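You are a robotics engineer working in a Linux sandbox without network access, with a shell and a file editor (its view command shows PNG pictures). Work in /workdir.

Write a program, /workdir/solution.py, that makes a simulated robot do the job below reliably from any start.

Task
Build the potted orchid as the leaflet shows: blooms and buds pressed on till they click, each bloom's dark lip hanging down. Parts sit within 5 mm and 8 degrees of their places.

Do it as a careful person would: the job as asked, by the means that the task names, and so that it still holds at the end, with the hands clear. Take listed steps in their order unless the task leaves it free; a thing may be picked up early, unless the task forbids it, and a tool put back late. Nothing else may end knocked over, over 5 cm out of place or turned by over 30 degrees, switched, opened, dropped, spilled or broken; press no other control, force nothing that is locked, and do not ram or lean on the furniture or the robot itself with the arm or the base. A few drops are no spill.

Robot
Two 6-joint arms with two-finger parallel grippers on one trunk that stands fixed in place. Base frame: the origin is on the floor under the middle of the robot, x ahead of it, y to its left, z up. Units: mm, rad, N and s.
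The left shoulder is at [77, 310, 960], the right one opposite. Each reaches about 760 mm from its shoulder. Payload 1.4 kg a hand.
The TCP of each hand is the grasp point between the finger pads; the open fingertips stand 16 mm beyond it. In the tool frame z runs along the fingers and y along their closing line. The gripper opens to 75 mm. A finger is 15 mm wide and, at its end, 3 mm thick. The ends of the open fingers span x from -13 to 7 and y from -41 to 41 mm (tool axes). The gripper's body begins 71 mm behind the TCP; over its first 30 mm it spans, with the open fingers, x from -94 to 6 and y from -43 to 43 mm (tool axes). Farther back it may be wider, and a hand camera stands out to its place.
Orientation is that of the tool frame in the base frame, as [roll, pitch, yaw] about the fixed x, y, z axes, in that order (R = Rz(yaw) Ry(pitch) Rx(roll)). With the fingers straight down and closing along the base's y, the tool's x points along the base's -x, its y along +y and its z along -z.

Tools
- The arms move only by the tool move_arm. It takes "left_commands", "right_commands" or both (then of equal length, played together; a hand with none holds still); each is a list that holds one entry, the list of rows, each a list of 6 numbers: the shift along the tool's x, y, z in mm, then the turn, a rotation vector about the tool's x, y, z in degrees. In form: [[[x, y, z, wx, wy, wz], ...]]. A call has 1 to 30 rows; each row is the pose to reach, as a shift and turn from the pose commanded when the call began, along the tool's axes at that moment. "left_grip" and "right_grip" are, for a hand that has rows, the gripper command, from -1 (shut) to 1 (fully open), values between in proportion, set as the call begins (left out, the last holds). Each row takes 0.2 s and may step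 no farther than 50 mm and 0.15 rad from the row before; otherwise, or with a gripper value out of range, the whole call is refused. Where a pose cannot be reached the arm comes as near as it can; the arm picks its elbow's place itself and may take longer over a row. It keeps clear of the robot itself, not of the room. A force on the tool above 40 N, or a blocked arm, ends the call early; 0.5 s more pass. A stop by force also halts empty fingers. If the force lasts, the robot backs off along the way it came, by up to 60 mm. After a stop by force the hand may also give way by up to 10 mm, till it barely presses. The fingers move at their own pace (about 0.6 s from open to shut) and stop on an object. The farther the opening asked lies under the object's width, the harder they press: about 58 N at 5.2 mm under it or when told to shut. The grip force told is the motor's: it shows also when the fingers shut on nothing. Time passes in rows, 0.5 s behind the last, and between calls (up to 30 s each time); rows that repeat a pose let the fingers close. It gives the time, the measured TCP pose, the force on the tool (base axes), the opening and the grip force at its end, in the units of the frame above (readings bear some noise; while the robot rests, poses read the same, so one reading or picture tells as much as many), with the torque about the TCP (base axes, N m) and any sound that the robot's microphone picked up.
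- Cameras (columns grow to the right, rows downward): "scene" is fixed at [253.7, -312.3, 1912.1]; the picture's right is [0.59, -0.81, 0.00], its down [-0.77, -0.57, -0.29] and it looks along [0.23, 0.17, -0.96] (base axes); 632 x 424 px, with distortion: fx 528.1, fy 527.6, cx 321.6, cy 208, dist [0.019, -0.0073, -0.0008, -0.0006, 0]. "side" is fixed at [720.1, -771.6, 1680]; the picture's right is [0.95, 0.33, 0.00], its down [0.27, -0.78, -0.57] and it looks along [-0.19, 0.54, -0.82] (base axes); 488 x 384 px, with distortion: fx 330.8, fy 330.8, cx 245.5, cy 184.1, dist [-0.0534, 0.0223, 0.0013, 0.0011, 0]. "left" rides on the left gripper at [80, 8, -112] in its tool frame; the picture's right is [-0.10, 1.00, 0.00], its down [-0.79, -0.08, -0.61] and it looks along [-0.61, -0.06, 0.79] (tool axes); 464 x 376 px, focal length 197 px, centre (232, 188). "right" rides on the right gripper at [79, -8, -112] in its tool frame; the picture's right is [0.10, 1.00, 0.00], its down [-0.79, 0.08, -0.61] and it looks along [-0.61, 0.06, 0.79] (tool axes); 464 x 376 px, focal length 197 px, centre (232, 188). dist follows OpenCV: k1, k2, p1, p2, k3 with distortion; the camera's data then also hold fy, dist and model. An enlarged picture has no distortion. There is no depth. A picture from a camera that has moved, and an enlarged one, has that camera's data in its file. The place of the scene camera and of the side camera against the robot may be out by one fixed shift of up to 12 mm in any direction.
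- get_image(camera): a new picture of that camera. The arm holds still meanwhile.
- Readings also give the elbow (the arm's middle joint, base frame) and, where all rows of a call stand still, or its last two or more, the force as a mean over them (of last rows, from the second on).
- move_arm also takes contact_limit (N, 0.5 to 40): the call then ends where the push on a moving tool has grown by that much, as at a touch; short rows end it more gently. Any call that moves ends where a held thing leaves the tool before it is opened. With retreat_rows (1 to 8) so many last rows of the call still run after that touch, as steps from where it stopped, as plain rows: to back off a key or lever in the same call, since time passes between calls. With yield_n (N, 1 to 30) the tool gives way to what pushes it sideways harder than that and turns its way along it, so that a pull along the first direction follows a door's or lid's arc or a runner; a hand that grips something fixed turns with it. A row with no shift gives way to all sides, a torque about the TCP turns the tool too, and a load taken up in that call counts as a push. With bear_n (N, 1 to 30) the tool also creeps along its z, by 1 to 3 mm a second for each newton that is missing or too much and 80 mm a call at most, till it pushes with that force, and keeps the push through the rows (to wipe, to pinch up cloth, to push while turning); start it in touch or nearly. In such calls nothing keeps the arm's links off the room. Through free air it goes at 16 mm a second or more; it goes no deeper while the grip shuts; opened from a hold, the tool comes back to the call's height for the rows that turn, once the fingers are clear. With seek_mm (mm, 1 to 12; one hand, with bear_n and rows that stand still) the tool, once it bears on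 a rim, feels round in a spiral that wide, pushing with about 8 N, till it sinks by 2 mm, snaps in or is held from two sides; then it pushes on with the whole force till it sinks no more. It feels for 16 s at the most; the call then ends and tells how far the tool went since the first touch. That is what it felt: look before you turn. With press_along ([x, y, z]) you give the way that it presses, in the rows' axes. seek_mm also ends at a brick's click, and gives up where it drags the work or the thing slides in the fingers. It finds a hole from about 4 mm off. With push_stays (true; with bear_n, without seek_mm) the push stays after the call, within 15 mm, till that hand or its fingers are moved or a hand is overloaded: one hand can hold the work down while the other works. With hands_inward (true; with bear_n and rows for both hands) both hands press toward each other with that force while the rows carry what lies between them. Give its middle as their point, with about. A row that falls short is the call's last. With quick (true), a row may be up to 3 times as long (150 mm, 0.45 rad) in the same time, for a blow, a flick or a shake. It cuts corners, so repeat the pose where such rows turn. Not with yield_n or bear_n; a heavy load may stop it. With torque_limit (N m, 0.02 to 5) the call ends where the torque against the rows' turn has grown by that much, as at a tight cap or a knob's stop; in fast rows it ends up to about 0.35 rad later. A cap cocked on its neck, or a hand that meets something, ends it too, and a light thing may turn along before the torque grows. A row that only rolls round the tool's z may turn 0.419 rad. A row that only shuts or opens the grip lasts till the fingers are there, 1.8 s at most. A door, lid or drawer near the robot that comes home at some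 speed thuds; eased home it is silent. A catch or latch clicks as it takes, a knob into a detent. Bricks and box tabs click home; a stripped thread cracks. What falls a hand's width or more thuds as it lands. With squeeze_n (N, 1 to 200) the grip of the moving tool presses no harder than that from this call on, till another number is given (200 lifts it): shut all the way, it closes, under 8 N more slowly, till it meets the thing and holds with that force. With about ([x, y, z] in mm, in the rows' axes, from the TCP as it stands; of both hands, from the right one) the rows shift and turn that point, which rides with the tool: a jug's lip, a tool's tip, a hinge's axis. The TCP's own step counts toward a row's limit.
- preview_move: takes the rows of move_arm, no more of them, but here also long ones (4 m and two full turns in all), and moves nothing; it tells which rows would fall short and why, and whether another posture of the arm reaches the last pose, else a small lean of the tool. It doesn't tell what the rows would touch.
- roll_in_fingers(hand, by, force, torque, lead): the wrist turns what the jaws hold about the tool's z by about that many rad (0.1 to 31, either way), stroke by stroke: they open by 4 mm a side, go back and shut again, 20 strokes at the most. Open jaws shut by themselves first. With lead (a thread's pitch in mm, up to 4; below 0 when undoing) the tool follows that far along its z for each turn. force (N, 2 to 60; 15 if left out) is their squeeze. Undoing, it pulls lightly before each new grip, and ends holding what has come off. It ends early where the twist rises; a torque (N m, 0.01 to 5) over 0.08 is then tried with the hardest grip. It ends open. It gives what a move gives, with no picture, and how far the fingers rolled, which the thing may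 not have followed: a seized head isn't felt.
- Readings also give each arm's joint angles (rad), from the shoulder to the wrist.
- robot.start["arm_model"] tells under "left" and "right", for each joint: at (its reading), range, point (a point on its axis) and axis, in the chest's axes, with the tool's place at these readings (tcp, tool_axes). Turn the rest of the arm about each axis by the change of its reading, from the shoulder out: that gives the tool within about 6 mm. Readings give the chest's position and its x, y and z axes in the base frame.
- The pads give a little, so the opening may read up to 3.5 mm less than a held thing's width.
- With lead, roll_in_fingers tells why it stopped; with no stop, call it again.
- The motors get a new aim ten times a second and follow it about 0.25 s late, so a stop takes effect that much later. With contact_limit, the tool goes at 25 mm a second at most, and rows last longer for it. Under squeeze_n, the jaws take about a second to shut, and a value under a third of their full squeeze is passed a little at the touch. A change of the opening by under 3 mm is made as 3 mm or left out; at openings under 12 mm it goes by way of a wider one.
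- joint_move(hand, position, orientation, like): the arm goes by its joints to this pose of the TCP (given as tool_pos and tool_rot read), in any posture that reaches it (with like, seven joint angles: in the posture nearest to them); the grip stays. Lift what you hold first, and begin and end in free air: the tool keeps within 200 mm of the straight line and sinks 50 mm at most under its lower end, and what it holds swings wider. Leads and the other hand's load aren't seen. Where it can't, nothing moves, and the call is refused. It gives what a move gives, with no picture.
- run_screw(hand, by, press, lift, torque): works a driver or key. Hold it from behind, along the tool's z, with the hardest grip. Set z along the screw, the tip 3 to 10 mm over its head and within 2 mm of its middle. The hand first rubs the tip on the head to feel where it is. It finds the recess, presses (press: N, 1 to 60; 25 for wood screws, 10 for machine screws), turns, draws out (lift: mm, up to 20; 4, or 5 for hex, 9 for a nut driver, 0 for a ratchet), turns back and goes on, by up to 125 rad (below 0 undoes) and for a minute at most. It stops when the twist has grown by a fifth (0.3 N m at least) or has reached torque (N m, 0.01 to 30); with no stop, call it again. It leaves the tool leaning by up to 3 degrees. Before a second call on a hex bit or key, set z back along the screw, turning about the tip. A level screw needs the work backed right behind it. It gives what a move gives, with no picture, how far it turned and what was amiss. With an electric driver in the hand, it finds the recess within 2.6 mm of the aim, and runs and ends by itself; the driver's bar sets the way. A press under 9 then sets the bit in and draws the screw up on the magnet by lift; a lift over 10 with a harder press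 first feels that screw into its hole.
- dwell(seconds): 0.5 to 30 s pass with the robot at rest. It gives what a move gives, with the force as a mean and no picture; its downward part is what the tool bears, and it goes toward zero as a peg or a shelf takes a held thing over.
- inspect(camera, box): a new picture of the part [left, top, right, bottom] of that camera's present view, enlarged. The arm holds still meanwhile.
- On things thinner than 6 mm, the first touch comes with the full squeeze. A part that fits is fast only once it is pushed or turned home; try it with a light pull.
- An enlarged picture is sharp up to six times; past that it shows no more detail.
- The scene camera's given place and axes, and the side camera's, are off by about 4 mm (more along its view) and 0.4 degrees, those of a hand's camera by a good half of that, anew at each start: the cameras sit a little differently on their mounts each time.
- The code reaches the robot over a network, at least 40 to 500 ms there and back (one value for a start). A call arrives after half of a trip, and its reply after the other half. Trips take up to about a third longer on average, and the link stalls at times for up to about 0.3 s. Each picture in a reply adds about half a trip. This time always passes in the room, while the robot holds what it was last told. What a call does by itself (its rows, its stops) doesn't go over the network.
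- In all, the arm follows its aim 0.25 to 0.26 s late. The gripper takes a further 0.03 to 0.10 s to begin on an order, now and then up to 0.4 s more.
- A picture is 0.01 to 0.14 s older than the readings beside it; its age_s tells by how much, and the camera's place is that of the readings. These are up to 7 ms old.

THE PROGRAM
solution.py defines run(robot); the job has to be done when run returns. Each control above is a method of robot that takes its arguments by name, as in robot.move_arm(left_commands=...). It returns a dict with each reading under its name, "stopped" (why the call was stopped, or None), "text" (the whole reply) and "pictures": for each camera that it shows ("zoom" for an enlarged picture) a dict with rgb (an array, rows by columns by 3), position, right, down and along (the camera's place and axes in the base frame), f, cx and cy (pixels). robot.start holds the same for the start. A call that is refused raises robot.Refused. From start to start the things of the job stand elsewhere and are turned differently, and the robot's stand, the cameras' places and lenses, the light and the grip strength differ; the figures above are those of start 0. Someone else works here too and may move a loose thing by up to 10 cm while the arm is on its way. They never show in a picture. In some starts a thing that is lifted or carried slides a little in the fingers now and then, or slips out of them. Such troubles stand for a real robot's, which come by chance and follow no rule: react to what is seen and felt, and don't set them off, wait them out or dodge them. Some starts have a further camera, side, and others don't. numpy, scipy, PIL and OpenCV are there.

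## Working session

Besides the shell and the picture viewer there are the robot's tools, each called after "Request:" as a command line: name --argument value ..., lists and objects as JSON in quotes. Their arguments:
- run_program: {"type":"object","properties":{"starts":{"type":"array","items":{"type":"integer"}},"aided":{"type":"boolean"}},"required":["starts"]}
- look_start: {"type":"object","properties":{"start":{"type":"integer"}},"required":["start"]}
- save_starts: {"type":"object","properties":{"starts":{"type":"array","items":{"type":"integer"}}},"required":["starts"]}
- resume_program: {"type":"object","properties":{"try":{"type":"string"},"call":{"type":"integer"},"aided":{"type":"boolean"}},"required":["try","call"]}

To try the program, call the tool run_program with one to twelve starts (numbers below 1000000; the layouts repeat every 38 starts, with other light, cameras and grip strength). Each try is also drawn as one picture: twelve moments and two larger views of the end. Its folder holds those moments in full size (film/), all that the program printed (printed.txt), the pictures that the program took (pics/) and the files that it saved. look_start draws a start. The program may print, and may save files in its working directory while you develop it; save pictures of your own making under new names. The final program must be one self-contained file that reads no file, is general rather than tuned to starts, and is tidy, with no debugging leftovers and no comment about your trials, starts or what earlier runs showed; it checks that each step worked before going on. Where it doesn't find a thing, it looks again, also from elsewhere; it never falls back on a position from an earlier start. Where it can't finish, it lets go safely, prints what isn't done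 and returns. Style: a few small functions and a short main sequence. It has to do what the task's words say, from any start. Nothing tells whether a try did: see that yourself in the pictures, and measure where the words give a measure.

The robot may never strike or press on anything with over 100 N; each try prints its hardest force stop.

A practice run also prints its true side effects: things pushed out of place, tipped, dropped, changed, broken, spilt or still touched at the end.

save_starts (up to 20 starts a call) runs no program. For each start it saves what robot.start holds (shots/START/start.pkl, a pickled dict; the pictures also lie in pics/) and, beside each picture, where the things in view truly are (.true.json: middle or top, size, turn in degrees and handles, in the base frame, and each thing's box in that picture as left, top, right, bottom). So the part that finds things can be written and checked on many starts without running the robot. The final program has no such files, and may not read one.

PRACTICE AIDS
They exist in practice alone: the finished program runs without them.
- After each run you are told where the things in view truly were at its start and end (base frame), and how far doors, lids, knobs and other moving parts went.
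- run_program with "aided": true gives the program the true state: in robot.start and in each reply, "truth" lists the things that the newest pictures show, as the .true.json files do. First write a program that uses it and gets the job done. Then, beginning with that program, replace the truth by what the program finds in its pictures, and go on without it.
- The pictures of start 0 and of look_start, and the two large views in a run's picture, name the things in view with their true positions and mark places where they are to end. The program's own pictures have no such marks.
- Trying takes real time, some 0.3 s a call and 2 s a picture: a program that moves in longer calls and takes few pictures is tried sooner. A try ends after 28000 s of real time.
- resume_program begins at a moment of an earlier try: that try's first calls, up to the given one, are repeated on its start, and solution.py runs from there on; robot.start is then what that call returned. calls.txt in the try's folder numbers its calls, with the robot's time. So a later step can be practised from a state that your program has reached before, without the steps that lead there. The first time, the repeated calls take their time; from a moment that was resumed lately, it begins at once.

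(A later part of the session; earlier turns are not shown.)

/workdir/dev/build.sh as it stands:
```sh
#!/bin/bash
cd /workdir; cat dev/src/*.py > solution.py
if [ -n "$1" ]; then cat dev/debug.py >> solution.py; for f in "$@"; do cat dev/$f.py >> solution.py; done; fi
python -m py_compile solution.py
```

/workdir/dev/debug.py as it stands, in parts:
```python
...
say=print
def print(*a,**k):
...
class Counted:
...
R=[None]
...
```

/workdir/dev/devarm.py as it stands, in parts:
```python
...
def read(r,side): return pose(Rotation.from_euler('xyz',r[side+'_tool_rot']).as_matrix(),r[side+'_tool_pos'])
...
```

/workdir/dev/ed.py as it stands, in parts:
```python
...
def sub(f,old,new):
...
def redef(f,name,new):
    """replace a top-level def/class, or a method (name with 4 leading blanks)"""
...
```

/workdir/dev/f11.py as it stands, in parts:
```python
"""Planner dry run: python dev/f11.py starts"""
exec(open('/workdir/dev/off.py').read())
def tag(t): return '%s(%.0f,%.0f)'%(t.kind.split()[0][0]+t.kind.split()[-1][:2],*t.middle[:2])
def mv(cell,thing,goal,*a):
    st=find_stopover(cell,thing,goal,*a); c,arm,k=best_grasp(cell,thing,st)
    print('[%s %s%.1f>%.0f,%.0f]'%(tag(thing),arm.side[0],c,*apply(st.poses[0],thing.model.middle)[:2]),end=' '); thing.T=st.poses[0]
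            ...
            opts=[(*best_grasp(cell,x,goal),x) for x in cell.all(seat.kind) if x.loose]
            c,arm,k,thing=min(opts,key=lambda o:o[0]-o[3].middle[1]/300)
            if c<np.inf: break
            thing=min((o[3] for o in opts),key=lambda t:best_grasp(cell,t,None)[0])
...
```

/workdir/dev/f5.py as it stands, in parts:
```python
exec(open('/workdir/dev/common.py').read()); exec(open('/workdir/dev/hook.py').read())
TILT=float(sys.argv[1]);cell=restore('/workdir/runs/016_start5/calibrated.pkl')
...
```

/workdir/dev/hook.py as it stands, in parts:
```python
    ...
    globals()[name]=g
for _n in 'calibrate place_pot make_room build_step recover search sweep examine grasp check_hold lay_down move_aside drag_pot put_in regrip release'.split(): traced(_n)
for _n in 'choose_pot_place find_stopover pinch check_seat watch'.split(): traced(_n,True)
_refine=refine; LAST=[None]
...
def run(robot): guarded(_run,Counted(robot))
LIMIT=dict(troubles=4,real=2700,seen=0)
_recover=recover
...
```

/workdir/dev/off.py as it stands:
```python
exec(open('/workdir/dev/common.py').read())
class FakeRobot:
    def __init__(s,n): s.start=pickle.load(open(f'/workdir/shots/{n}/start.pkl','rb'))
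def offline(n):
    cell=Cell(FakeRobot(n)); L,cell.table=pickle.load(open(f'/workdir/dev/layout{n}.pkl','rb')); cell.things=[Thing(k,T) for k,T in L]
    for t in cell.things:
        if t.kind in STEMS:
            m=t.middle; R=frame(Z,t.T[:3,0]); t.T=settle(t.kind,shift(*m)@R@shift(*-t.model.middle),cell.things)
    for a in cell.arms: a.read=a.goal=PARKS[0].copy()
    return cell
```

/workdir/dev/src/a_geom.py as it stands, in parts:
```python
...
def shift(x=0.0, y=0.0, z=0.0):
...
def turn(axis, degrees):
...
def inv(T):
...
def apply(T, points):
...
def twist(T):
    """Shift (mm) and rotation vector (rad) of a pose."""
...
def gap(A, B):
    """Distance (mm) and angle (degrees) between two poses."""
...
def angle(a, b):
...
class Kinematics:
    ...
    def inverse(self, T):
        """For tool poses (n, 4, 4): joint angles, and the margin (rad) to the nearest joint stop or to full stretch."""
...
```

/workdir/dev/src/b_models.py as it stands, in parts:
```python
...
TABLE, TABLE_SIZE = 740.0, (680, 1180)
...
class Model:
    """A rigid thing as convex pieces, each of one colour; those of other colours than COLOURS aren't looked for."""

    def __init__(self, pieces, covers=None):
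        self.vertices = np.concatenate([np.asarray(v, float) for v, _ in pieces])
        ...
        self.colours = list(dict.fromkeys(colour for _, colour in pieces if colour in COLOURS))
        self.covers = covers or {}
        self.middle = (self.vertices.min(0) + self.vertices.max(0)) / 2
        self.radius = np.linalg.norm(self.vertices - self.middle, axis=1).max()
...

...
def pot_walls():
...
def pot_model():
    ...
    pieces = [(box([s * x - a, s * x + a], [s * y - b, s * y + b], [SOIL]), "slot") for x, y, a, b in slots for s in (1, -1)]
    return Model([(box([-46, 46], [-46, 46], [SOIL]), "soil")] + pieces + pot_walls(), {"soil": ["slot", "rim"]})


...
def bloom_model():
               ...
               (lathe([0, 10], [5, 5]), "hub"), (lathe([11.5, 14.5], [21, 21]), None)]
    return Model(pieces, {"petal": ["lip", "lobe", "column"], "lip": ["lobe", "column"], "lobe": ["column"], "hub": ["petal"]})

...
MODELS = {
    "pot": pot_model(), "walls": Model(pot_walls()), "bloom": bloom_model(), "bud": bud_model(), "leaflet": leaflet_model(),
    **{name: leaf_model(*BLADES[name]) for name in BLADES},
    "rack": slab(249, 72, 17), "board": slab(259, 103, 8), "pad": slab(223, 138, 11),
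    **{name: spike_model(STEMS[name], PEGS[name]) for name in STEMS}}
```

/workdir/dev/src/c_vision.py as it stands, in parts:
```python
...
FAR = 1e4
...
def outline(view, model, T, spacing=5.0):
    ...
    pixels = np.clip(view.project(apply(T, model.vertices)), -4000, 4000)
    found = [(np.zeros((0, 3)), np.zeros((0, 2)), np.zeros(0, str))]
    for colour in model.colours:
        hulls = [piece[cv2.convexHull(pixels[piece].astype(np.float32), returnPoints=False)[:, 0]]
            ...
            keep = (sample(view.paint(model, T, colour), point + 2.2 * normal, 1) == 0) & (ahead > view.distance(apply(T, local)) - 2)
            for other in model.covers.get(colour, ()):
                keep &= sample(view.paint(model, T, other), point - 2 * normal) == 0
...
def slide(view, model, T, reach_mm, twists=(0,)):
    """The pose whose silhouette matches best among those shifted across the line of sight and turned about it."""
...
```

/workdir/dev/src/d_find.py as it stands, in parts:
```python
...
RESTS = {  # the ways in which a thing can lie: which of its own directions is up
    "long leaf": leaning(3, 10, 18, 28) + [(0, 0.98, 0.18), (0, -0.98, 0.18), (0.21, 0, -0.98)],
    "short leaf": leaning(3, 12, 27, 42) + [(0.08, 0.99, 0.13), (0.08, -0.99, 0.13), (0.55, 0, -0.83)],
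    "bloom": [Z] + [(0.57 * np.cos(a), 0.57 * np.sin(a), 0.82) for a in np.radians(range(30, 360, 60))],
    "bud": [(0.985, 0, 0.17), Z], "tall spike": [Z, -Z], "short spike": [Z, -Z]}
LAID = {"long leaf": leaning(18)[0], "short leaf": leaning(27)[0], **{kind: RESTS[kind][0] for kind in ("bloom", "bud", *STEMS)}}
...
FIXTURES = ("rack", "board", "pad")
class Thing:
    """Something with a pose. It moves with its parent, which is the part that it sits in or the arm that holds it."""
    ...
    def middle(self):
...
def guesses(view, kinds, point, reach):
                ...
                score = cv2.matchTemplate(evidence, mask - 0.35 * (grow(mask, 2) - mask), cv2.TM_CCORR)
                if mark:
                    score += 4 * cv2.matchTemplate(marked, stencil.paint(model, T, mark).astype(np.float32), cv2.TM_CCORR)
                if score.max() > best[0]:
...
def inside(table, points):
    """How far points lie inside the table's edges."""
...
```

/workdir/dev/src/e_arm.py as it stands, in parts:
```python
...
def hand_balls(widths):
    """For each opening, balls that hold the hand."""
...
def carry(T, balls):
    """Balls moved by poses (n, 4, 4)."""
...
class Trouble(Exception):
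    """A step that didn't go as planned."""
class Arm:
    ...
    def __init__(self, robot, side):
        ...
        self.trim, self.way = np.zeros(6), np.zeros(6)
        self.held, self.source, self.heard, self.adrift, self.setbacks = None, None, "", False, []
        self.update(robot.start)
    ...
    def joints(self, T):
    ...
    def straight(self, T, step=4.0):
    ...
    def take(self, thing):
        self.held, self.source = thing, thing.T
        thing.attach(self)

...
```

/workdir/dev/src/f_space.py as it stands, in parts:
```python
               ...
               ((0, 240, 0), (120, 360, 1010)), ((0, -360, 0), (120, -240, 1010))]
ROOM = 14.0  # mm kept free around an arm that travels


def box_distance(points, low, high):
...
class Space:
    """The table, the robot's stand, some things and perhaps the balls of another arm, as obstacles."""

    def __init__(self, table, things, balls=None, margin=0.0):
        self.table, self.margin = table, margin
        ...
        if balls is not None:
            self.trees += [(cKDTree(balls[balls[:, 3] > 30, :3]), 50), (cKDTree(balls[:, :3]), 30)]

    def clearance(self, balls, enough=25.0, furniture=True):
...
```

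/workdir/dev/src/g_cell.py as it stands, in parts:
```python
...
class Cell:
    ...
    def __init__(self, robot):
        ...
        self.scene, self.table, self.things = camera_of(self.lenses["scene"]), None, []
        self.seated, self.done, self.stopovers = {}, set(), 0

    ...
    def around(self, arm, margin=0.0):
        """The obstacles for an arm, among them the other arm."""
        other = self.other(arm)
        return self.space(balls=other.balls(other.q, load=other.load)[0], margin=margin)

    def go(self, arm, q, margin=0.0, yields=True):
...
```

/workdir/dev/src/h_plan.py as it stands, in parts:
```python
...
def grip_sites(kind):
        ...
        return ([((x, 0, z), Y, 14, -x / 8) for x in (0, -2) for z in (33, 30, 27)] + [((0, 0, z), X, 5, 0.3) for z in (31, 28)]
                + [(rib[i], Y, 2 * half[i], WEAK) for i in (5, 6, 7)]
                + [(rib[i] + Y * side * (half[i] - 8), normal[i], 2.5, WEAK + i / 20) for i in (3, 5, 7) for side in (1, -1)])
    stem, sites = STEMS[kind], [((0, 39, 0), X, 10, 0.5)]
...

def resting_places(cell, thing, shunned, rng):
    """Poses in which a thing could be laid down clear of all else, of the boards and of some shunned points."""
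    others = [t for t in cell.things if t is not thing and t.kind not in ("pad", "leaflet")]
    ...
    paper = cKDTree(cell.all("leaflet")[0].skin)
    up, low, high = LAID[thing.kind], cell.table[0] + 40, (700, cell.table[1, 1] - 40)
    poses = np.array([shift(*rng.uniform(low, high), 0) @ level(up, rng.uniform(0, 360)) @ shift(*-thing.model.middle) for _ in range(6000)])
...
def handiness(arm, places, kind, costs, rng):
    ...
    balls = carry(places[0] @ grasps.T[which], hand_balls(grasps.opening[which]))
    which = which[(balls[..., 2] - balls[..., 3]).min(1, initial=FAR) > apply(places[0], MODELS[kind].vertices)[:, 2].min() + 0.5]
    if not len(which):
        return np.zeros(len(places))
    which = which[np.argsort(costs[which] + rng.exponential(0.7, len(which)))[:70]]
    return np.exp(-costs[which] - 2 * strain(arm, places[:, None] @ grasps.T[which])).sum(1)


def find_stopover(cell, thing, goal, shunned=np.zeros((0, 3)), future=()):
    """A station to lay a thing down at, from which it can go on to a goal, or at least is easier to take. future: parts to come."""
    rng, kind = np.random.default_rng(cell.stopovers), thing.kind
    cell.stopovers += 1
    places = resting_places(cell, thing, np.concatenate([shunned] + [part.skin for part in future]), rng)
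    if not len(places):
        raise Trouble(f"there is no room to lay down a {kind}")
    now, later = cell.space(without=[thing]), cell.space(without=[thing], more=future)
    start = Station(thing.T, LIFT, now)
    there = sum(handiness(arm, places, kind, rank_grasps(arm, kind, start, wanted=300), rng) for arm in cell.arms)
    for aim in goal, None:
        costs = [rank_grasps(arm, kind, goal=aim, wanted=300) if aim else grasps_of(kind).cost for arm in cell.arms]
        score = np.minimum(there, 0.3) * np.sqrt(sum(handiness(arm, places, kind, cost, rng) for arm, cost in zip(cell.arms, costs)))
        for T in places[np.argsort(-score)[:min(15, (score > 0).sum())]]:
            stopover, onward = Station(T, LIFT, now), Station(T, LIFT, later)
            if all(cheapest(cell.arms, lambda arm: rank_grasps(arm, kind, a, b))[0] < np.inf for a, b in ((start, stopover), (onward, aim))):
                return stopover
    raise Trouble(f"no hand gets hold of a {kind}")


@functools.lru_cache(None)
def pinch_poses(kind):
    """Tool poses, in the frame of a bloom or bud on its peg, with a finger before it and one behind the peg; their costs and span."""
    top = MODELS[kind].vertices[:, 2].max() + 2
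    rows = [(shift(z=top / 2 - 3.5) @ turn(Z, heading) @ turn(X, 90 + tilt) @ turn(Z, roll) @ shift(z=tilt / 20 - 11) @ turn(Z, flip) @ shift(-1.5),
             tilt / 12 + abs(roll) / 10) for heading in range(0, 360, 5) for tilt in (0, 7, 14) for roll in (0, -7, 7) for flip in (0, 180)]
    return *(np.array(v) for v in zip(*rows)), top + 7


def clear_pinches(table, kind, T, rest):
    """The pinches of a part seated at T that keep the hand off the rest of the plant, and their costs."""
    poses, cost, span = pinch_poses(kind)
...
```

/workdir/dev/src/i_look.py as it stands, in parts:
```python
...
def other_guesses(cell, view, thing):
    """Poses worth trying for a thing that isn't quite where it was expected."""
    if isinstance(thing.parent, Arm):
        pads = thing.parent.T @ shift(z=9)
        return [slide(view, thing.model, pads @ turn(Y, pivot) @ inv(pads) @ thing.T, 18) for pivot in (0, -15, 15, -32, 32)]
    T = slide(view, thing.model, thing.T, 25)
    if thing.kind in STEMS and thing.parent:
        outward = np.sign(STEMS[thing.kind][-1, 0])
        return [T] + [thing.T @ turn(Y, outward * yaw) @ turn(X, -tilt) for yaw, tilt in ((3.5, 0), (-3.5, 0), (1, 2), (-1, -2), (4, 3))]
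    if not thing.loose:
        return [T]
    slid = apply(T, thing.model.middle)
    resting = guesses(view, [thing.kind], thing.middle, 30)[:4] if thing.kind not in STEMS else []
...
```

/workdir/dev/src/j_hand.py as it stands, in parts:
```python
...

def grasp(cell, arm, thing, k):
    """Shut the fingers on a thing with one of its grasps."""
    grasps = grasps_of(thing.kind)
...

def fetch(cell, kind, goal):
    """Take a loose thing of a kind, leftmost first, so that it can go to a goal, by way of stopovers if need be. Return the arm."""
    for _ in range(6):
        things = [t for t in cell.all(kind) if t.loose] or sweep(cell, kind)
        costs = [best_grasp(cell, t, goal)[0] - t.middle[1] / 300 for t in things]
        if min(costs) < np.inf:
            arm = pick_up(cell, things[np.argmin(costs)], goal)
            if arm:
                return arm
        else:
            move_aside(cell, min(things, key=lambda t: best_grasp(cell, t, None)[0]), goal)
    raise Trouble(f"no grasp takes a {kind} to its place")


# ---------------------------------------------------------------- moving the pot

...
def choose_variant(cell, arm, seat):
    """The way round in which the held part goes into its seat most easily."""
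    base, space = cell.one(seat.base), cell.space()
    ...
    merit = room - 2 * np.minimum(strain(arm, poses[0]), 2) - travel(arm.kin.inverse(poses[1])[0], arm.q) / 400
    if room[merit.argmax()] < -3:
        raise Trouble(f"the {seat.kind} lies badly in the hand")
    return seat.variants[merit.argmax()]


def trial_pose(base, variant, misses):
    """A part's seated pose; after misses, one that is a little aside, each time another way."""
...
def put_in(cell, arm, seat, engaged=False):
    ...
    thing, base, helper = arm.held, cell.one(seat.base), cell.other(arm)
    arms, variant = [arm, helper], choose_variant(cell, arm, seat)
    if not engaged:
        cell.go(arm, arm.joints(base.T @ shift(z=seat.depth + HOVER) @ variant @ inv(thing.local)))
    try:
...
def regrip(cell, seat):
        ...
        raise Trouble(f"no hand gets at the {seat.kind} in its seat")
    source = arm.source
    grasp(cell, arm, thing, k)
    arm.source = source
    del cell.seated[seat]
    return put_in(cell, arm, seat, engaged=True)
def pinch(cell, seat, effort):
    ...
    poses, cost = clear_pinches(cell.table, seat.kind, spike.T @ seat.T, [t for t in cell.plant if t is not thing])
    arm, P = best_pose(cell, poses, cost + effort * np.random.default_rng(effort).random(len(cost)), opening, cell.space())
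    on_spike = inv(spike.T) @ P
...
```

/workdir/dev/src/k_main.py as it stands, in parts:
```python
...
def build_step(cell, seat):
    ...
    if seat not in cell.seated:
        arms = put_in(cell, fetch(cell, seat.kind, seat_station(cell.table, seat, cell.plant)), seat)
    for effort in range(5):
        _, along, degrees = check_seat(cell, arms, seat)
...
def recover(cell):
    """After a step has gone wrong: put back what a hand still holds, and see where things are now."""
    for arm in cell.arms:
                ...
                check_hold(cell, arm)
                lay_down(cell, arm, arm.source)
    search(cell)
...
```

```bash
cd /workdir; cat > /tmp/e.py <<'E'
import sys; sys.path.insert(0,'/workdir/dev')
from ed import *
# --- bloom seen from behind
sub('b','''    def __init__(self, pieces, covers=None):''','''    def __init__(self, pieces, covers=({}, {})):''')
sub('b','''        self.covers = covers or {}
''','''        self.covers = covers  # which colours hide which, seen from the side of +z and from that of -z
''')
sub('b','''pot_walls(), {"soil": ["slot", "rim"]})''','''pot_walls(), ({"soil": ["slot", "rim"]}, {}))''')
sub('b','''    return Model(pieces, {"petal": ["lip", "lobe", "column"], "lip": ["lobe", "column"], "lobe": ["column"], "hub": ["petal"]})''',
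'''    return Model(pieces, ({"petal": ["lip", "lobe", "column"], "lip": ["lobe", "column"], "lobe": ["column"], "hub": ["petal"]},
                          dict.fromkeys(["lip", "lobe", "column", "hub"], ["petal"])))''')
sub('c','''    found = [(np.zeros((0, 3)), np.zeros((0, 2)), np.zeros(0, str))]
''','''    found, covers = [(np.zeros((0, 3)), np.zeros((0, 2)), np.zeros(0, str))], model.covers[int((inv(T) @ view.camera)[2, 3] < 0)]
''')
sub('c','model.covers.get(colour, ())','covers.get(colour, ())')
sub('d','''"bloom": [Z] + [(0.57''','''"bloom": [Z, (0, 0.1, -1)] + [(0.57''')
sub('d','''                if mark:
''','''                if mark and up[2] > 0:
''')
sub('i','''    if isinstance(thing.parent, Arm):
        pads = thing.parent.T @ shift(z=9)
        return [slide(view, thing.model, pads @ turn(Y, pivot) @ inv(pads) @ thing.T, 18) for pivot in (0, -15, 15, -32, 32)]
    T = slide(view, thing.model, thing.T, 25)
''','''    T = slide(view, thing.model, thing.T, 25)
    rolled = [T @ turn(Z, roll) for roll in range(30, 360, 30) if thing.kind == "bloom"]
    if isinstance(thing.parent, Arm):
        pads = thing.parent.T @ shift(z=9)
        return [T] + rolled + [slide(view, thing.model, pads @ turn(Y, pivot) @ inv(pads) @ thing.T, 18) for pivot in (-15, 15, -32, 32)]
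''')
sub('i','''    if not thing.loose:
        return [T]
''','''    if not thing.loose:
        return [T] + rolled
''')
# --- space with another hand close by
sub('f','''    """The table, the robot's stand, some things and perhaps the balls of another arm, as obstacles."""

    def __init__(self, table, things, balls=None, margin=0.0):''','''    """The table, the robot's stand, some things and perhaps the balls of another arm, none smaller than berth, as obstacles."""

    def __init__(self, table, things, balls=None, margin=0.0, berth=30.0):''')
sub('f','''            self.trees += [(cKDTree(balls[balls[:, 3] > 30, :3]), 50), (cKDTree(balls[:, :3]), 30)]
''','''            sizes = np.maximum(BALL_SIZES[np.searchsorted(BALL_SIZES, balls[:, 3])], berth)
            self.trees += [(cKDTree(balls[sizes == size, :3]), size) for size in set(sizes)]
''')
sub('f','''ROOM = 14.0  # mm kept free around an arm that travels
''','''ROOM = 14.0  # mm kept free around an arm that travels
BALL_SIZES = np.array([3.5, 8, 12, 18, 50])
''')
sub('g','''        other = self.other(arm)
        if yields and Space''','''        other = self.other(arm)
        yields = yields and not other.held
        if yields and Space''')
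sub('g','''self.seated, self.done, self.stopovers = {}, set(), 0''','''self.seated, self.done, self.rng = {}, set(), np.random.default_rng(0)''')
sub('e','''self.held, self.source, self.heard, self.adrift, self.setbacks = None, None, "", False, []''','''self.held, self.heard, self.adrift, self.setbacks = None, "", False, []''')
sub('e','''        self.held, self.source = thing, thing.T
''','''        self.held = thing
''')
sub('j','''    source = arm.source
    grasp(cell, arm, thing, k)
    arm.source = source
''','''    grasp(cell, arm, thing, k)
''')
# --- planning
sub('h','''                + [(rib[i], Y, 2 * half[i], WEAK) for i in (5, 6, 7)]
''','''                + [(rib[i], Y + normal[i] * roll, 2 * half[i] / np.hypot(1, roll), WEAK + 2 * abs(roll))
                   for i, roll in ((5, 0), (6, 0), (7, 0), (6, 0.3), (6, -0.3), (6, 0.55), (6, -0.55))]
''')
redef('h','best_grasp','''
def some_of(costs, n, rng):
    """The numbers of up to n finite costs, mostly of the cheapest."""
    return np.argsort(costs + rng.exponential(0.7, len(costs)))[:min(n, np.isfinite(costs).sum())]


def beside_hand(cell, kind, local, width, costs):
    """The costs of grasps, with more for coming near a hand that holds the thing at local, and then opens and draws back."""
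    grasps, k, total = grasps_of(kind), some_of(costs, 250, cell.rng), np.full(len(costs), np.inf)
    giver = carry(np.array([shift(z=-back) for back in (0, 0, 15, 30)]), hand_balls(width + np.array([0, 15, 15, 15])))
    space = Space(cell.table, [], giver.reshape(-1, 4), berth=0)
    total[k] = costs[k] + 1 + (local @ grasps.T[k])[:, 2, 2]
    for back in 0, 20, 40:
        k = k[np.isfinite(total[k])]
        room = space.clearance(carry(local @ grasps.T[k] @ shift(z=-back), hand_balls(grasps.opening[k])), 12, False)
        total[k] += np.where(room > 3, (12 - room) / 12, np.inf)
    return total


def rank_relays(cell, arm, kind, start, goal):
    """For some grasps, the cost of taking a thing at one station and of handing it over for the other hand to leave at another."""
    grasps, first = grasps_of(kind), rank_grasps(arm, kind, start, wanted=60)
    second, total = rank_grasps(cell.other(arm), kind, goal=goal, wanted=100), np.full(len(first), np.inf)
    for k in some_of(first, 20, cell.rng):
        total[k] = first[k] / 2 + beside_hand(cell, kind, inv(grasps.T[k]), grasps.width[k], second).min()
    return total


def best_grasp(cell, thing, goal, arms=None, relayed=False):
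    start, ranking = Station(thing.T, LIFT * thing.loose, cell.space(without=[thing])), functools.partial(rank_relays, cell) if relayed else rank_grasps
    return cheapest(arms or cell.arms, lambda arm: ranking(arm, thing.kind, start, goal))


def find_meeting(cell, giver, goal):
    """A tool pose in mid-air at which the other hand can take over what a hand holds, and its grasp, which suits a goal."""
    thing, taker, space, grasps = giver.held, cell.other(giver), cell.space(), grasps_of(giver.held.kind)
    costs = beside_hand(cell, thing.kind, thing.local, giver.width, rank_grasps(taker, thing.kind, goal=goal, wanted=300))
    ks, poses = some_of(2 * costs, 25, cell.rng), np.tile(np.eye(4), (12000, 1, 1))
    poses[:, :3, :3] = Rotation.random(len(poses), cell.rng).as_matrix()
    poses[:, :3, 3] = cell.rng.uniform((cell.table[0, 0] + 80, -300, TABLE + 80), (600, 300, TABLE + 400), (len(poses), 3))
    poses = poses[np.isfinite(strain(giver, poses))]
    cost = costs[ks] + (strain(giver, poses) + poses[:, 2, 3] / 300)[:, None] + strain(taker, poses[:, None] @ thing.local @ grasps.T[ks])
    best = np.argsort(cost.min(1, initial=np.inf))[:400]
    for i in best[space.room(giver, poses[best], giver.width, giver.load, 25) >= 25]:
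        if np.isfinite(cost[i]).any():
            k, backs = ks[cost[i].argmin()], np.array([shift(z=-back) for back in (0, 40, 80)])
            coming, giving = poses[i] @ thing.local @ grasps.T[k] @ backs, Space(cell.table, [], giver.balls(giver.joints(poses[i]))[0], berth=0)
            if min(space.room(giver, poses[i] @ backs, giver.width).min(), space.room(taker, coming, grasps.opening[k]).min(),
                   4 * giving.room(taker, coming, grasps.opening[k]).min()) > 11:
                return poses[i], k
    raise Trouble(f"the hands can't pass a {thing.kind} on")
''')
sub('h','''def resting_places(cell, thing, shunned, rng):
    """Poses in which a thing could be laid down clear of all else, of the boards and of some shunned points."""''','''def resting_places(cell, thing, up, shunned=np.zeros((0, 3))):
    """Poses in which a thing could be laid down that way up, clear of all else, of the boards and of some shunned points."""''')
sub('h','''    up, low, high = LAID[thing.kind], cell.table[0] + 40,''','''    rng, low, high = cell.rng, cell.table[0] + 40,''')
sub('h','''    which = which[(balls[..., 2] - balls[..., 3]).min(1, initial=FAR) > apply(places[0], MODELS[kind].vertices)[:, 2].min() + 0.5]
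    if not len(which):
        return np.zeros(len(places))
    which = which[np.argsort(costs[which] + rng.exponential(0.7, len(which)))[:70]]
''','''    which = which[(balls[..., 2] - balls[..., 3]).min(1, initial=FAR) > apply(places[0], MODELS[kind].vertices)[:, 2].min() - 2]
    if not len(which):
        return np.zeros(len(places))
    which = which[some_of(costs[which], 70, rng)]
''')
redef('h','find_stopover','''
def find_stopover(cell, thing, goal, shunned=np.zeros((0, 3)), future=()):
    """A station to lay a thing down at, from which it can go on to a goal, or at least is easy to take. future: parts to come."""
    kind, now, later = thing.kind, cell.space(without=[thing]), cell.space(without=[thing], more=future)
    start = Station(thing.T, LIFT, now)
    for up in LAID[kind], min(RESTS[kind], key=lambda up: angle(up, thing.T[2, :3])):
        places = resting_places(cell, thing, up, np.concatenate([shunned] + [part.skin for part in future]))
        for aim in (goal, None) if len(places) else ():
            there = sum(handiness(arm, places, kind, rank_grasps(arm, kind, start, wanted=300), cell.rng) for arm in cell.arms)
            costs = [rank_grasps(arm, kind, goal=aim, wanted=300) if aim else grasps_of(kind).cost for arm in cell.arms]
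            score = np.minimum(there, 0.3) * np.sqrt(sum(handiness(arm, places, kind, cost, cell.rng) for arm, cost in zip(cell.arms, costs)))
            for T in places[some_of(-4 * np.log(score + 1e-30), 15, cell.rng)]:
                stopover, onward = Station(T, LIFT, now), Station(T, LIFT, later)
                if all(cheapest(cell.arms, lambda arm: rank_grasps(arm, kind, a, b))[0] < np.inf for a, b in ((start, stopover), (onward, aim))):
                    return stopover
    raise Trouble(f"no hand gets hold of a {kind}")


def find_spare_place(cell, arm):
    """A resting pose for what a hand holds, however it holds it."""
    thing, space, options = arm.held, cell.space(), []
    for up in RESTS[thing.kind]:
        places = resting_places(cell, thing, up)
        poses = shift(z=LIFT[2]) @ places @ inv(thing.local)
        room = space.room(arm, poses, arm.width + 20, enough=LIFT[2])
        cost = strain(arm, poses) - room / 8 + angle(up, LAID[thing.kind]) / 60 - np.minimum(inside(cell.table, places[:, :3, 3]), 120) / 60
        options += [(c, T) for c, T in zip(cost[room > 5], places[room > 5])]
    if not options:
        raise Trouble(f"there is no room to lay down a {thing.kind}")
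    return min(options, key=lambda option: option[0])[1]
''')
# --- doing
redef('j','pick_up','''
def pick_up(cell, thing, goal, relayed=False):
    """Lift a thing with a grasp that suits a goal. Return the arm, or None if a close look shows that there is no such grasp."""
    cost, arm, k = best_grasp(cell, thing, goal, relayed=relayed)
    if cost < np.inf:
        examine(cell, arm, thing, thing.T @ grasps_of(thing.kind).T[k])
        cost, arm, k = best_grasp(cell, thing, goal, [arm], relayed)
    if cost == np.inf:
        return None
    grasp(cell, arm, thing, k)
    arm.straight(shift(*LIFT) @ arm.aim, 5.0)
    check_hold(cell, arm)
    return arm


def hand_over(cell, giver, goal):
    """Pass the held thing to the other hand, which takes it so that it can go to a goal. Return that arm."""
    thing, taker, grasps = giver.held, cell.other(giver), grasps_of(giver.held.kind)
    T, k = find_meeting(cell, giver, goal)
    cell.go(giver, giver.joints(T))
    check_hold(cell, giver)
    cell.go(taker, taker.joints(thing.T @ grasps.T[k] @ shift(z=-BACK_OFF)))
    if not look(cell, [taker, giver], [thing], apply(thing.T @ grasps.T[k], 9 * Z), min(thing.model.radius + 18, 70)):
        raise Trouble(f"the {taker.side} camera doesn't see the {thing.kind} in the other hand")
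    grasp(cell, taker, thing, k)
    giver.let_go(giver.width + 15, taker)
    giver.back_off(BACK_OFF)
    check_hold(cell, taker)
    return taker
''')
redef('j','fetch','''
def fetch(cell, kind, goal):
    """Take a loose thing of a kind, leftmost first, so that it can go to a goal: directly, by way of the other hand, or by stopovers."""
    for _ in range(6):
        things, options = [t for t in cell.all(kind) if t.loose] or sweep(cell, kind), []
        for relayed in False, True:
            if all(cost > WEAK for cost, _, _ in options):
                options += [(best_grasp(cell, t, goal, relayed=relayed)[0], t, relayed) for t in things]
        cost, thing, relayed = min(options, key=lambda option: option[0] - option[1].middle[1] / 300)
        if cost == np.inf:
            move_aside(cell, min(things, key=lambda t: best_grasp(cell, t, None)[0]), goal)
        elif arm := pick_up(cell, thing, goal, relayed):
            return hand_over(cell, arm, goal) if relayed else arm
    raise Trouble(f"no grasp takes a {kind} to its place")
''')
sub('j','''"""The way round in which the held part goes into its seat most easily."""''','''"""The way round in which the held part goes into its seat most easily, or None if it lies badly in the hand."""''')
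sub('j','''    if room[merit.argmax()] < -3:
        raise Trouble(f"the {seat.kind} lies badly in the hand")
    return seat.variants[merit.argmax()]''','''    return seat.variants[merit.argmax()] if room[merit.argmax()] > -3 else None''')
sub('j','''    if not engaged:
        cell.go(''','''    if variant is None and not engaged:
        raise Trouble(f"the {seat.kind} lies badly in the hand")
    if not engaged:
        cell.go(''')
sub('j','''arms, variant = [arm, helper], choose_variant(cell, arm, seat)''','''arms, variant = [arm, helper], nearest_variant(seat, thing, base) if engaged else choose_variant(cell, arm, seat)''')
sub('j','''    if variant is None and not engaged:''','''    if variant is None:''')
sub('j','''def trial_pose(''','''def nearest_variant(seat, thing, base):
    return min(seat.variants, key=lambda variant: gap(base.T @ variant, thing.T)[1])


def trial_pose(''')
sub('k','''        arms = put_in(cell, fetch(cell, seat.kind, seat_station(cell.table, seat, cell.plant)), seat)
''','''        goal = seat_station(cell.table, seat, cell.plant)
        arm = fetch(cell, seat.kind, goal)
        arms = put_in(cell, hand_over(cell, arm, goal) if choose_variant(cell, arm, seat) is None else arm, seat)
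''')
sub('k','''lay_down(cell, arm, arm.source)''','''lay_down(cell, arm, find_spare_place(cell, arm))''')
sub('k','put back what a hand still holds','lay down what a hand still holds')
sub('j','''    arm, P = best_pose(cell, poses, cost + effort * np.random.default_rng(effort).random(len(cost)), opening, cell.space())''','''    arm, P = best_pose(cell, poses, cost + effort * cell.rng.random(len(cost)), opening, cell.space())''')
sub('dev/hook.py',"drag_pot put_in regrip release'","drag_pot put_in regrip release hand_over ease_off'")
sub('dev/hook.py',"'choose_pot_place find_stopover pinch","'choose_pot_place find_stopover find_meeting find_spare_place pinch")
sub('dev/hook.py',"troubles=4,real=2700","troubles=10,real=4500")
sub('dev/f11.py','''            c,arm,k,thing=min(opts,key=lambda o:o[0]-o[3].middle[1]/300)
''','''            n0=len(opts)
            if all(o[0]>WEAK for o in opts): opts+=[(*best_grasp(cell,x,goal,relayed=True),x) for x in cell.all(seat.kind) if x.loose]
            j=min(range(len(opts)),key=lambda j:opts[j][0]-opts[j][3].middle[1]/300); c,arm,k,thing=opts[j]
            if j>=n0 and c<np.inf:
                g=grasps_of(seat.kind); arm.held=thing; thing.parent=arm; thing.local=inv(g.T[k]); arm.width=g.width[k]; tt=time.time()
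                try: T,k2=find_meeting(cell,arm,goal); print('{%s %s a%.0f %.0fs}'%(tag(Thing(thing.kind,T@thing.local)),T[2,3].round(),angle(g.T[k][:3,2],g.T[k2][:3,2]),time.time()-tt),end='')
                except Trouble: print('!!meet',end='')
                arm.held=None; arm.width=75
''')
E
python /tmp/e.py; export OMP_NUM_THREADS=1 OPENBLAS_NUM_THREADS=1; (python dev/f11.py 0 1 2 9 > /tmp/o1 2>&1 &  python dev/f11.py 10 11 15 18 > /tmp/o2 2>&1; wait); cat /tmp/o1 /tmp/o2 | sed -E 's/ ([0-9]+):[lr](0\.[0-9]|1\.[0-9])//g'
```

```text
START 0 [ 524.42 -150.  ] [lle(472,-90) r0.4>551,-359] [sle(452,-157) r0.3>410,-569] | [bbl(519,-245) r1.0>397,-507] [bbl(659,-160) r1.6>547,-494] | [sle(487,-25) r2.6>426,-557] 3:r2.0 4:l2.1 [ssp(748,-425) r2.0>616,62] 12:l2.4 time 93
START 1 [ 522.79 -105.  ] [ssp(625,-285) r2.6>649,-341] [lle(472,-32) r1.0>429,-494] [sle(539,-103) l0.4>397,506] [sle(511,25) l0.5>570,166] | [bbl(693,-39) r2.6>626,-298] | [sle(570,166) r1.6>446,-488] 3:r3.6 {tsp(492,7) 868.0 a106 0s}4:l2.4 time 69
START 2 [437.88 -30.  ] [sle(364,21) r2.6>471,-516] [lle(387,-65) l0.6>522,261] | [bbu(276,-175) r0.3>461,-321] | {lle(622,11) 838.0 a72 0s}0:l2.9 [lle(522,261) l0.3>363,491] {lle(561,4) 869.0 a120 0s}1:l2.3 {sle(420,-267) 830.0 a72 0s}2:r2.9 {tsp(645,42) 850.0 a71 0s}4:l2.4 {ssp(473,209) 867.0 a71 2s}12:r2.1 {bbl(402,-256) 1020.0 a79 2s}17:l3.0 time 69
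START 9 [ 484. -105.] | !! sle(215,-118) | {lle(410,240) 836.0 a90 0s}0:l2.6 [lle(323,-85) r2.6>284,-545] {sle(304,-151) 826.0 a90 0s}2:r2.6 !! sle(215,-118) 3:linf [bbu(239,-425) r1.5>400,58] {ssp(360,148) 843.0 a72 3s}12:r2.6 time 66
START 10 [430.  15.] [lle(334,22) r2.6>273,-435] | | [lle(334,154) l2.6>481,322] {sle(618,-78) 851.0 a97 0s}2:l3.4 [sle(551,193) l0.5>520,277] {tsp(417,-43) 923.0 a102 1s}4:l2.3 12:r2.0 [bbl(236,220) l0.5>337,278] time 78
START 11 [504. 165.] [bbl(575,143) l1.3>360,535] [lle(432,159) l2.7>522,385] | | [lle(432,24) l2.6>525,306] {sle(447,-170) 849.0 a127 0s}2:r2.1 [sle(411,92) l2.6>519,469] {tsp(441,-245) 840.0 a113 1s}4:l2.5 [bbl(673,-58) r1.3>401,-438] time 65
START 15 [513.15 135.  ] [lle(459,153) l1.0>448,554] [sle(442,85) r0.8>398,-440] | | [lle(459,20) l0.6>445,549] [sle(398,-440) r0.0>375,-138] 3:l2.3 {ssp(624,-26) 850.0 a78 2s}12:r2.5 [bbl(643,-39) r1.2>399,-466] time 75
START 18 [454. -45.] [lle(367,-34) r2.7>492,-517] | | {sle(374,271) 865.0 a72 0s}2:l3.2 [sle(347,-102) r2.6>320,-514] 4:l2.0 12:r2.4 [bbl(421,-187) r0.7>342,-475] {bbl(402,-211) 1005.0 a70 2s}17:l4.6 time 64
```

```bash
cd /workdir; cat > dev/g9.py <<'E'
exec(open('/workdir/dev/off.py').read())
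for n,P,xy,i in (9,(484,-105),(323,-85),1),(11,(504,165),(432,24),0),(11,(504,165),(411,92),3),(18,(454,-45),(347,-102),3),(0,(524,-150),(487,-25),3),(15,(513,135),(459,20),0),(9,(484,-105),(215,-118),3):
    cell=offline(n); cell.pot.T=shift(*P,TABLE); t=min(cell.things,key=lambda t:np.hypot(*(t.middle[:2]-xy))+1000*(t.kind in FIXTURES)); kind=t.kind
    plant=finished_plant(cell.pot.T); plant=plant[:i+1] if i else [plant[0],plant[2]]
    cell.things=[x for x in cell.things if x is t or 'leaf' not in x.kind or x.kind=='leaflet']+plant[1:]
    g=grasps_of(kind); start=Station(t.T,LIFT,cell.space(without=[t])); goal=seat_station(cell.table,SEATS[i],plant); out=[]
    for arm in cell.arms:
        a=rank_grasps(arm,kind,start,wanted=9999); b=rank_grasps(cell.other(arm),kind,goal=goal,wanted=9999)
        ks=some_of(a,150,cell.rng); c=np.array([beside_hand(cell,kind,inv(g.T[k]),g.width[k],b).min() for k in ks])
        out.append('\n   %s start %d (firm %d) other-goal %d ok %d/%d'%(arm.side[0],np.isfinite(a).sum(),np.isfinite(a[g.cost<WEAK]).sum(),np.isfinite(b).sum(),np.isfinite(c).sum(),len(ks)))
        if np.isfinite(b).any(): out.append('goal z %s..%s'%(g.T[np.isfinite(b),:3,2].min(0),g.T[np.isfinite(b),:3,2].max(0)))
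        if np.isfinite(c).any(): k=ks[(c+a[ks]/2).argmin()]; out.append('best %.1f %.1f w%.0f z %s'%(a[k],c[ks==k][0],g.width[k],g.T[k][:3,2]))
    print(n,kind,t.T[2,:3],len(g.T),*out)
print(t.T,cell.table)
for arm in cell.arms:
    P=t.T@g.T; ok=np.isfinite(strain(arm,P)); b=arm.balls(arm.kin.inverse(P[ok])[0],g.opening[ok]); r=start.space.clearance(b,10); sp=Space(cell.table,[x for x in cell.things if x is not t]); sp.stand=[]; r2=sp.clearance(b,10)
    print(ok.sum(),np.sort(r)[-8:],(r2>0).sum(),g.width[ok][np.argsort(r)[-8:]],P[ok][np.argsort(r)[-3:],:3,2],P[ok][np.argsort(r)[-3:],:3,1])
E
time python dev/g9.py
```

```text
9 long leaf [-0.07  0.    1.  ] 2889 
   l start 54 (firm 0) other-goal 37 ok 2/54 goal z [-0.21  0.   -1.  ]..[ 0.21  0.   -0.98] best 3.7 3.0 w35 z [-0.21 -0.48 -0.85] 
   r start 75 (firm 0) other-goal 0 ok 0/75
11 long leaf [-0.01 -0.    1.  ] 2889 
   l start 137 (firm 0) other-goal 0 ok 0/137 
   r start 145 (firm 0) other-goal 49 ok 2/145 goal z [-0.21  0.   -1.  ]..[ 0.31  0.   -0.95] best 4.1 4.6 w35 z [ 0.    0.48 -0.88]
11 short leaf [-0.03  0.01  1.  ] 2674 
   l start 150 (firm 0) other-goal 0 ok 0/150 
   r start 127 (firm 0) other-goal 7 ok 0/127 goal z [-0.1  0.  -1. ]..[ 0.    0.   -0.99]
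18 short leaf [ 0.01 -0.02  1.  ] 2674 
   l start 41 (firm 0) other-goal 7 ok 0/41 goal z [-0.1  0.  -1. ]..[ 0.    0.   -0.99] 
   r start 51 (firm 0) other-goal 0 ok 0/51
0 short leaf [-0.17  0.    0.99] 2674 
   l start 87 (firm 0) other-goal 5 ok 0/87 goal z [-0.1  0.  -1. ]..[ 0.    0.   -0.99] 
   r start 82 (firm 0) other-goal 0 ok 0/82
15 long leaf [-0.12  0.02  0.99] 2889 
   l start 136 (firm 3) other-goal 0 ok 0/136 
   r start 134 (firm 3) other-goal 26 ok 0/134 goal z [-0.21  0.   -1.  ]..[ 0.1   0.   -0.98]
9 short leaf [-0.45  0.01  0.89] 2674 
   l start 0 (firm 0) other-goal 7 ok 0/0 goal z [-0.1  0.  -1. ]..[ 0.    0.   -0.99] 
   r start 0 (firm 0) other-goal 0 ok 0/0
[[   0.04   -1.      0.02  213.12]
 [   0.89    0.04    0.45 -162.66]
 [  -0.45    0.01    0.89  741.69]
 [   0.      0.      0.      1.  ]] [[ 198. -642.]
 [ 878.  538.]]
279 [-7.38 -7.34 -7.2  -5.37 -5.21 -5.1  -5.07 -4.92] 235 [29.7 29.7 29.7 29.7 29.7 29.7 29.7 29.7] [[-0.51 -0.47 -0.73]
 [-0.5  -0.63 -0.59]
 [-0.51 -0.55 -0.66]] [[ 0.86 -0.31 -0.4 ]
 [ 0.86 -0.31 -0.4 ]
 [ 0.86 -0.31 -0.4 ]]
609 [-5.75 -5.72 -5.68 -5.61 -5.53 -5.42 -5.3  -5.17] 371 [29.7 29.7 29.7 29.7 29.7 29.7 29.7 29.7] [[-0.47 -0.19 -0.86]
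 [-0.49 -0.28 -0.83]
 [-0.5  -0.38 -0.78]] [[-0.86  0.31  0.4 ]
 [-0.86  0.31  0.4 ]
 [-0.86  0.31  0.4 ]]
real	0m12.564s
user	0m12.836s
sys	0m0.112s
```

```bash
cd /workdir; ls shots/9/pics; python - <<'E'
from PIL import Image
import glob
a=Image.open('/workdir/shots/9/pics/000_scene.png').convert('RGB'); fs=glob.glob('/workdir/shots/9/pics/000_side.png')
b=Image.open(fs[0] if fs else '/workdir/shots/10/pics/000_scene.png').convert('RGB')
m=Image.new('RGB',(a.width+b.width,max(a.height,b.height))); m.paste(a,(0,0)); m.paste(b,(a.width,0)); m.save('/tmp/m.png')
E
grep -rh "TXT" runs/0[2-3]*/log.txt | sed 's/.*TXT//' | sed -E 's/[-0-9.]+/N/g' | sort | uniq -c | sort -rn | head -12 | cut -c1-220
```

```text
000_left.json
000_left.png
000_left.true.json
000_right.json
000_right.png
000_right.true.json
000_scene.json
000_scene.png
000_scene.true.json
000_side.json
000_side.png
000_side.true.json
     22  right hand out of reach, approached as far as the arm can: row N (row N: the arm would meet the robot's body; short by N mm and N rad)
     18  heard: snap
      8  heard: thud
      6  the right tool went since the first touch: [N, N, N]
      5  right hand out of reach, approached as far as the arm can: row N (row N: joint N at its end (N is at the shoulder); short by N mm and N rad)
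      2  stopped in row N (right hand): it sank and bears again, or is held from two sides; the commanded pose is now the measured one
      1  stopped in row N (right hand): the held thing left the tool; the commanded pose is now the measured one
```

View /tmp/m.png

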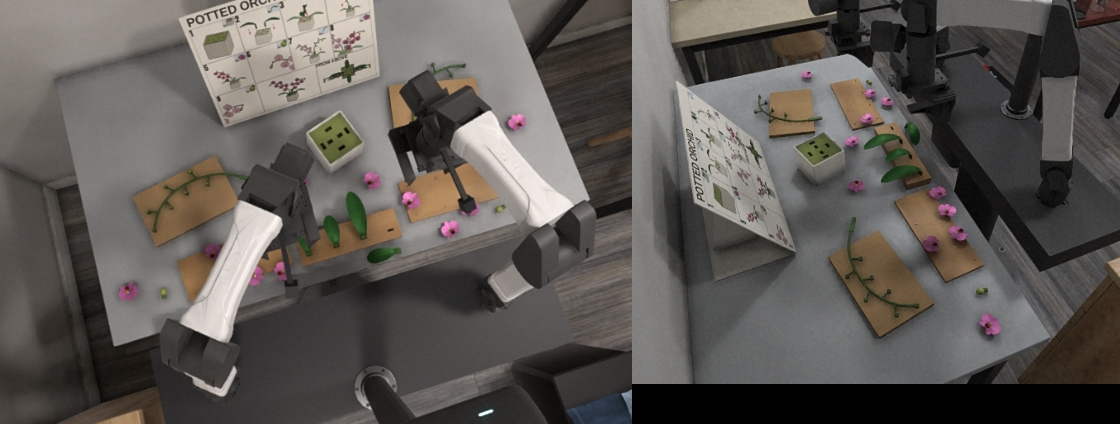

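```bash
cd /workdir; cat > dev/x11.py <<'E'
import re
def pv(arm,poses):
    steps=[(twist(inv(arm.command)@T)*np.repeat([1,180/np.pi],3)).tolist() for T in poses]
    try: return R[0].r.preview_move(**{arm.side+'_commands':[steps]})['text']
    except Exception as e: return 'EXC %s'%e
def first(txt):
    m=re.search(r'rows? (\d+)',txt); return int(m[1]) if m else None
def run(robot):
    cell=Cell(Counted(robot)); L,Rt=cell.arms
    for arm in cell.arms: arm.follow(paced([arm.q,PARKS[0]]))
    Rt.grip(45); far=np.array([[2000,-900],[3000,900.]]); sp=Space(far,[]); shown=0
    for z in (765,):
      for roll in (90,-90,0,45):
        for tilt in (0,15,30):
            O=turn(Y,tilt)@turn(Y,180)@turn(Z,roll); poses=np.array([shift(x,-118,z)@O for x in np.arange(320,175,-5.)])
            txt=pv(Rt,poses); k=first(txt)
            if shown<2: say(txt[:500]); shown+=1
            if k:
                q=Rt.kin.inverse(poses[k-1])[0]; b=Rt.balls(q)[0]; d=box_distance(b[:,:3],*ROBOT_BOXES[0])-b[:,3]
                say(z,roll,tilt,'row',k,'x',poses[k-1][0,3],'model gap %.1f'%d.min(),'ball',b[d.argmin()].round(),'body' in txt)
            else: say(z,roll,tilt,'free')
    cell.table=np.array([[198,-642],[878,538.]]); cell.things=[]
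    for i,(A,B) in enumerate([(turn(X,-45)@turn(Y,180),turn(X,45)@turn(Y,180)),(turn(X,-30)@turn(Y,180),turn(X,40)@turn(Y,180)@turn(Z,90)),(turn(X,-90)@turn(Y,180),turn(X,90)@turn(Y,180)@turn(Z,90))]):
        L.grip(10); cell.go(L,L.joints(shift(400,10,1000)@A)); 
        poses=np.array([shift(400,-10,1000)@B@shift(z=-b) for b in np.arange(110,-31,-5.)]); txt=pv(Rt,poses); k=first(txt); say(txt[:300])
        q,m=Rt.kin.inverse(poses); a=L.balls(L.q)[0]
        say([round(float((np.linalg.norm(b[:,None,:3]-a[:,:3],axis=2)-b[:,3:]-a[:,3]).min())) for b in Rt.balls(q)],k,m.min())
E
dev/build.sh x11
```

```text
(no output)
```

Request:
run_program --starts '[9]'

```text
start 9: the program ran to its end; ended at 27 s after 24 calls; force stops 0; side effects: none; picture: runs/035_start9/film.png
truly, at the start (base frame, mm): orchid pot middle [510.0, -86.0, 779.0], turned 108.0 degrees; long orchid leaf middle [325.0, -84.0, 770.0], turned 0.0 degrees; long orchid leaf middle [325.0, 52.0, 770.0], turned 0.0 degrees; short orchid leaf middle [305.0, -16.0, 770.0], turned 0.0 degrees; short orchid leaf middle [217.0, -118.0, 749.0], turned 87.0 degrees; tall flower spike middle [465.0, 270.0, 759.0], turned -30.0 degrees; short flower spike middle [545.0, -378.0, 759.0], turned -97.0 degrees; orchid bloom middle [249.0, 123.0, 749.0], turned -166.0 degrees; orchid bloom middle [442.0, 22.0, 749.0], turned -21.0 degrees; orchid bloom middle [258.0, 189.0, 757.0], turned 147.0 degrees; orchid bloom middle [309.0, 483.0, 749.0], turned 95.0 degrees; orchid bloom middle [265.0, 261.0, 757.0], turned -76.0 degrees; orchid bloom middle [339.0, 266.0, 757.0], turned -131.0 degrees; orchid bud middle [283.0, 408.0, 747.0], turned 133.0 degrees; orchid bloom middle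 [398.0, -148.0, 749.0], turned -157.0 degrees; orchid bloom middle [322.0, -222.0, 757.0], turned -146.0 degrees
truly, at the end (base frame, mm): orchid pot middle [510.0, -86.0, 779.0], turned 108.0 degrees; long orchid leaf middle [325.0, -84.0, 770.0], turned 0.0 degrees; long orchid leaf middle [325.0, 52.0, 770.0], turned 0.0 degrees; short orchid leaf middle [305.0, -16.0, 770.0], turned 0.0 degrees; short orchid leaf middle [217.0, -118.0, 749.0], turned 87.0 degrees; tall flower spike middle [465.0, 270.0, 759.0], turned -30.0 degrees; short flower spike middle [545.0, -378.0, 759.0], turned -97.0 degrees; orchid bloom middle [249.0, 123.0, 749.0], turned -166.0 degrees; orchid bloom middle [442.0, 22.0, 749.0], turned -21.0 degrees; orchid bloom middle [258.0, 189.0, 757.0], turned 147.0 degrees; orchid bloom middle [309.0, 483.0, 749.0], turned 95.0 degrees; orchid bloom middle [265.0, 261.0, 757.0], turned -76.0 degrees; orchid bloom middle [339.0, 266.0, 757.0], turned -131.0 degrees; orchid bud middle [283.0, 408.0, 747.0], turned 133.0 degrees; orchid bloom middle [398.0, -148.0, 749.0], turned -157.0 degrees; orchid bloom middle [322.0, -222.0, 757.0], turned -146.0 degrees
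right hand would fall short: row 3, 4, 5, 6, 7, 8, 9, 10, 11, 12, 13, 14, 15, 16, 17, 18, 19, 20, 21, 22, 23, 24, 25, 26, 27, 28, 29 (row 3: joint 6 at its end (1 is at the shoulder); short by 6.0 mm and 0.0 rad; no clear posture reaches the last pose from here)
765 90 0 row 3 x 310.0 model gap 49.5 ball [ 272. -198.  827.   17.] False
right hand would fall short: row 14, 15, 16, 17, 18, 19, 20, 21, 22, 23, 24, 25, 26, 27, 28, 29 (row 14: joint 6 at its end (1 is at the shoulder); short by 6.0 mm and 0.0 rad; no clear posture reaches the last pose from here; it does with the tool turned by [0.0, 0.524, 0.0] rad about the base axes)
765 90 15 row 14 x 255.0 model gap 11.9 ball [ 234. -125.  835.   17.] False
765 90 30 row 27 x 190.0 model gap -44.6 ball [ 162. -113.  765.    2.] False
765 -90 0 row 1 x 320.0 model gap 59.5 ball [ 282. -111.  827.   17.] True
765 -90 15 row 1 x 320.0 model gap 76.9 ball [299. -38. 835.  17.] True
765 -90 30 row 1 x 320.0 model gap 85.3 ball [ 292. -114.  765.    2.] True
765 0 0 row 1 x 320.0 model gap 10.9 ball [ 232. -126.  887.   17.] True
765 0 15 row 1 x 320.0 model gap 49.7 ball [ 267. -110.  906.   17.] True
765 0 30 free
765 45 0 row 1 x 320.0 model gap 30.7 ball [252. -61. 887.  17.] True
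765 45 15 row 29 x 180.0 model gap -50.1 ball [ 157. -132.  757.    2.] True
765 45 30 free
every row is in reach
[84, 80, 75, 71, 66, 62, 58, 54, 50, 45, 41, 36, 32, 28, 24, 20, 15, 11, 7, 2, -2, -3, -4, -4, -4, -4, -7, -6, -10] None 0.15839152517472566
right hand would fall short: row 22, 23, 24, 25, 26, 27, 28, 29 (row 22: joint 6 at its end (1 is at the shoulder); short by 6.0 mm and 0.017 rad; no clear posture reaches the last pose from here; it does with the tool turned by [0.0, 0.192, 0.175] rad about the base axes)
[73, 69, 66, 62, 58, 55, 51, 48, 45, 42, 39, 36, 33, 29, 26, 23, 19, 15, 12, 9, 8, 8, 8, 9, 9, 9, 9, 10, 9] 22 -0.08603235381273855
right hand would fall short: row 2, 3, 4, 5, 6, 7, 8, 9, 10, 11, 12, 13, 14, 15, 16, 17, 18, 19, 20, 21, 22, 23, 24, 25, 26, 27, 28, 29 (row 2: joint 5, 6 at its end (1 is at the shoulder); short by 7.0 mm and 0.035 rad; no clear posture reaches the last pose from here; it does with the tool turned 
[101, 96, 91, 86, 81, 76, 71, 67, 62, 57, 52, 48, 43, 39, 34, 30, 26, 23, 19, 16, 13, 9, 6, 3, 0, -3, -3, -3, -3] 2 -1.0820339243238584
```

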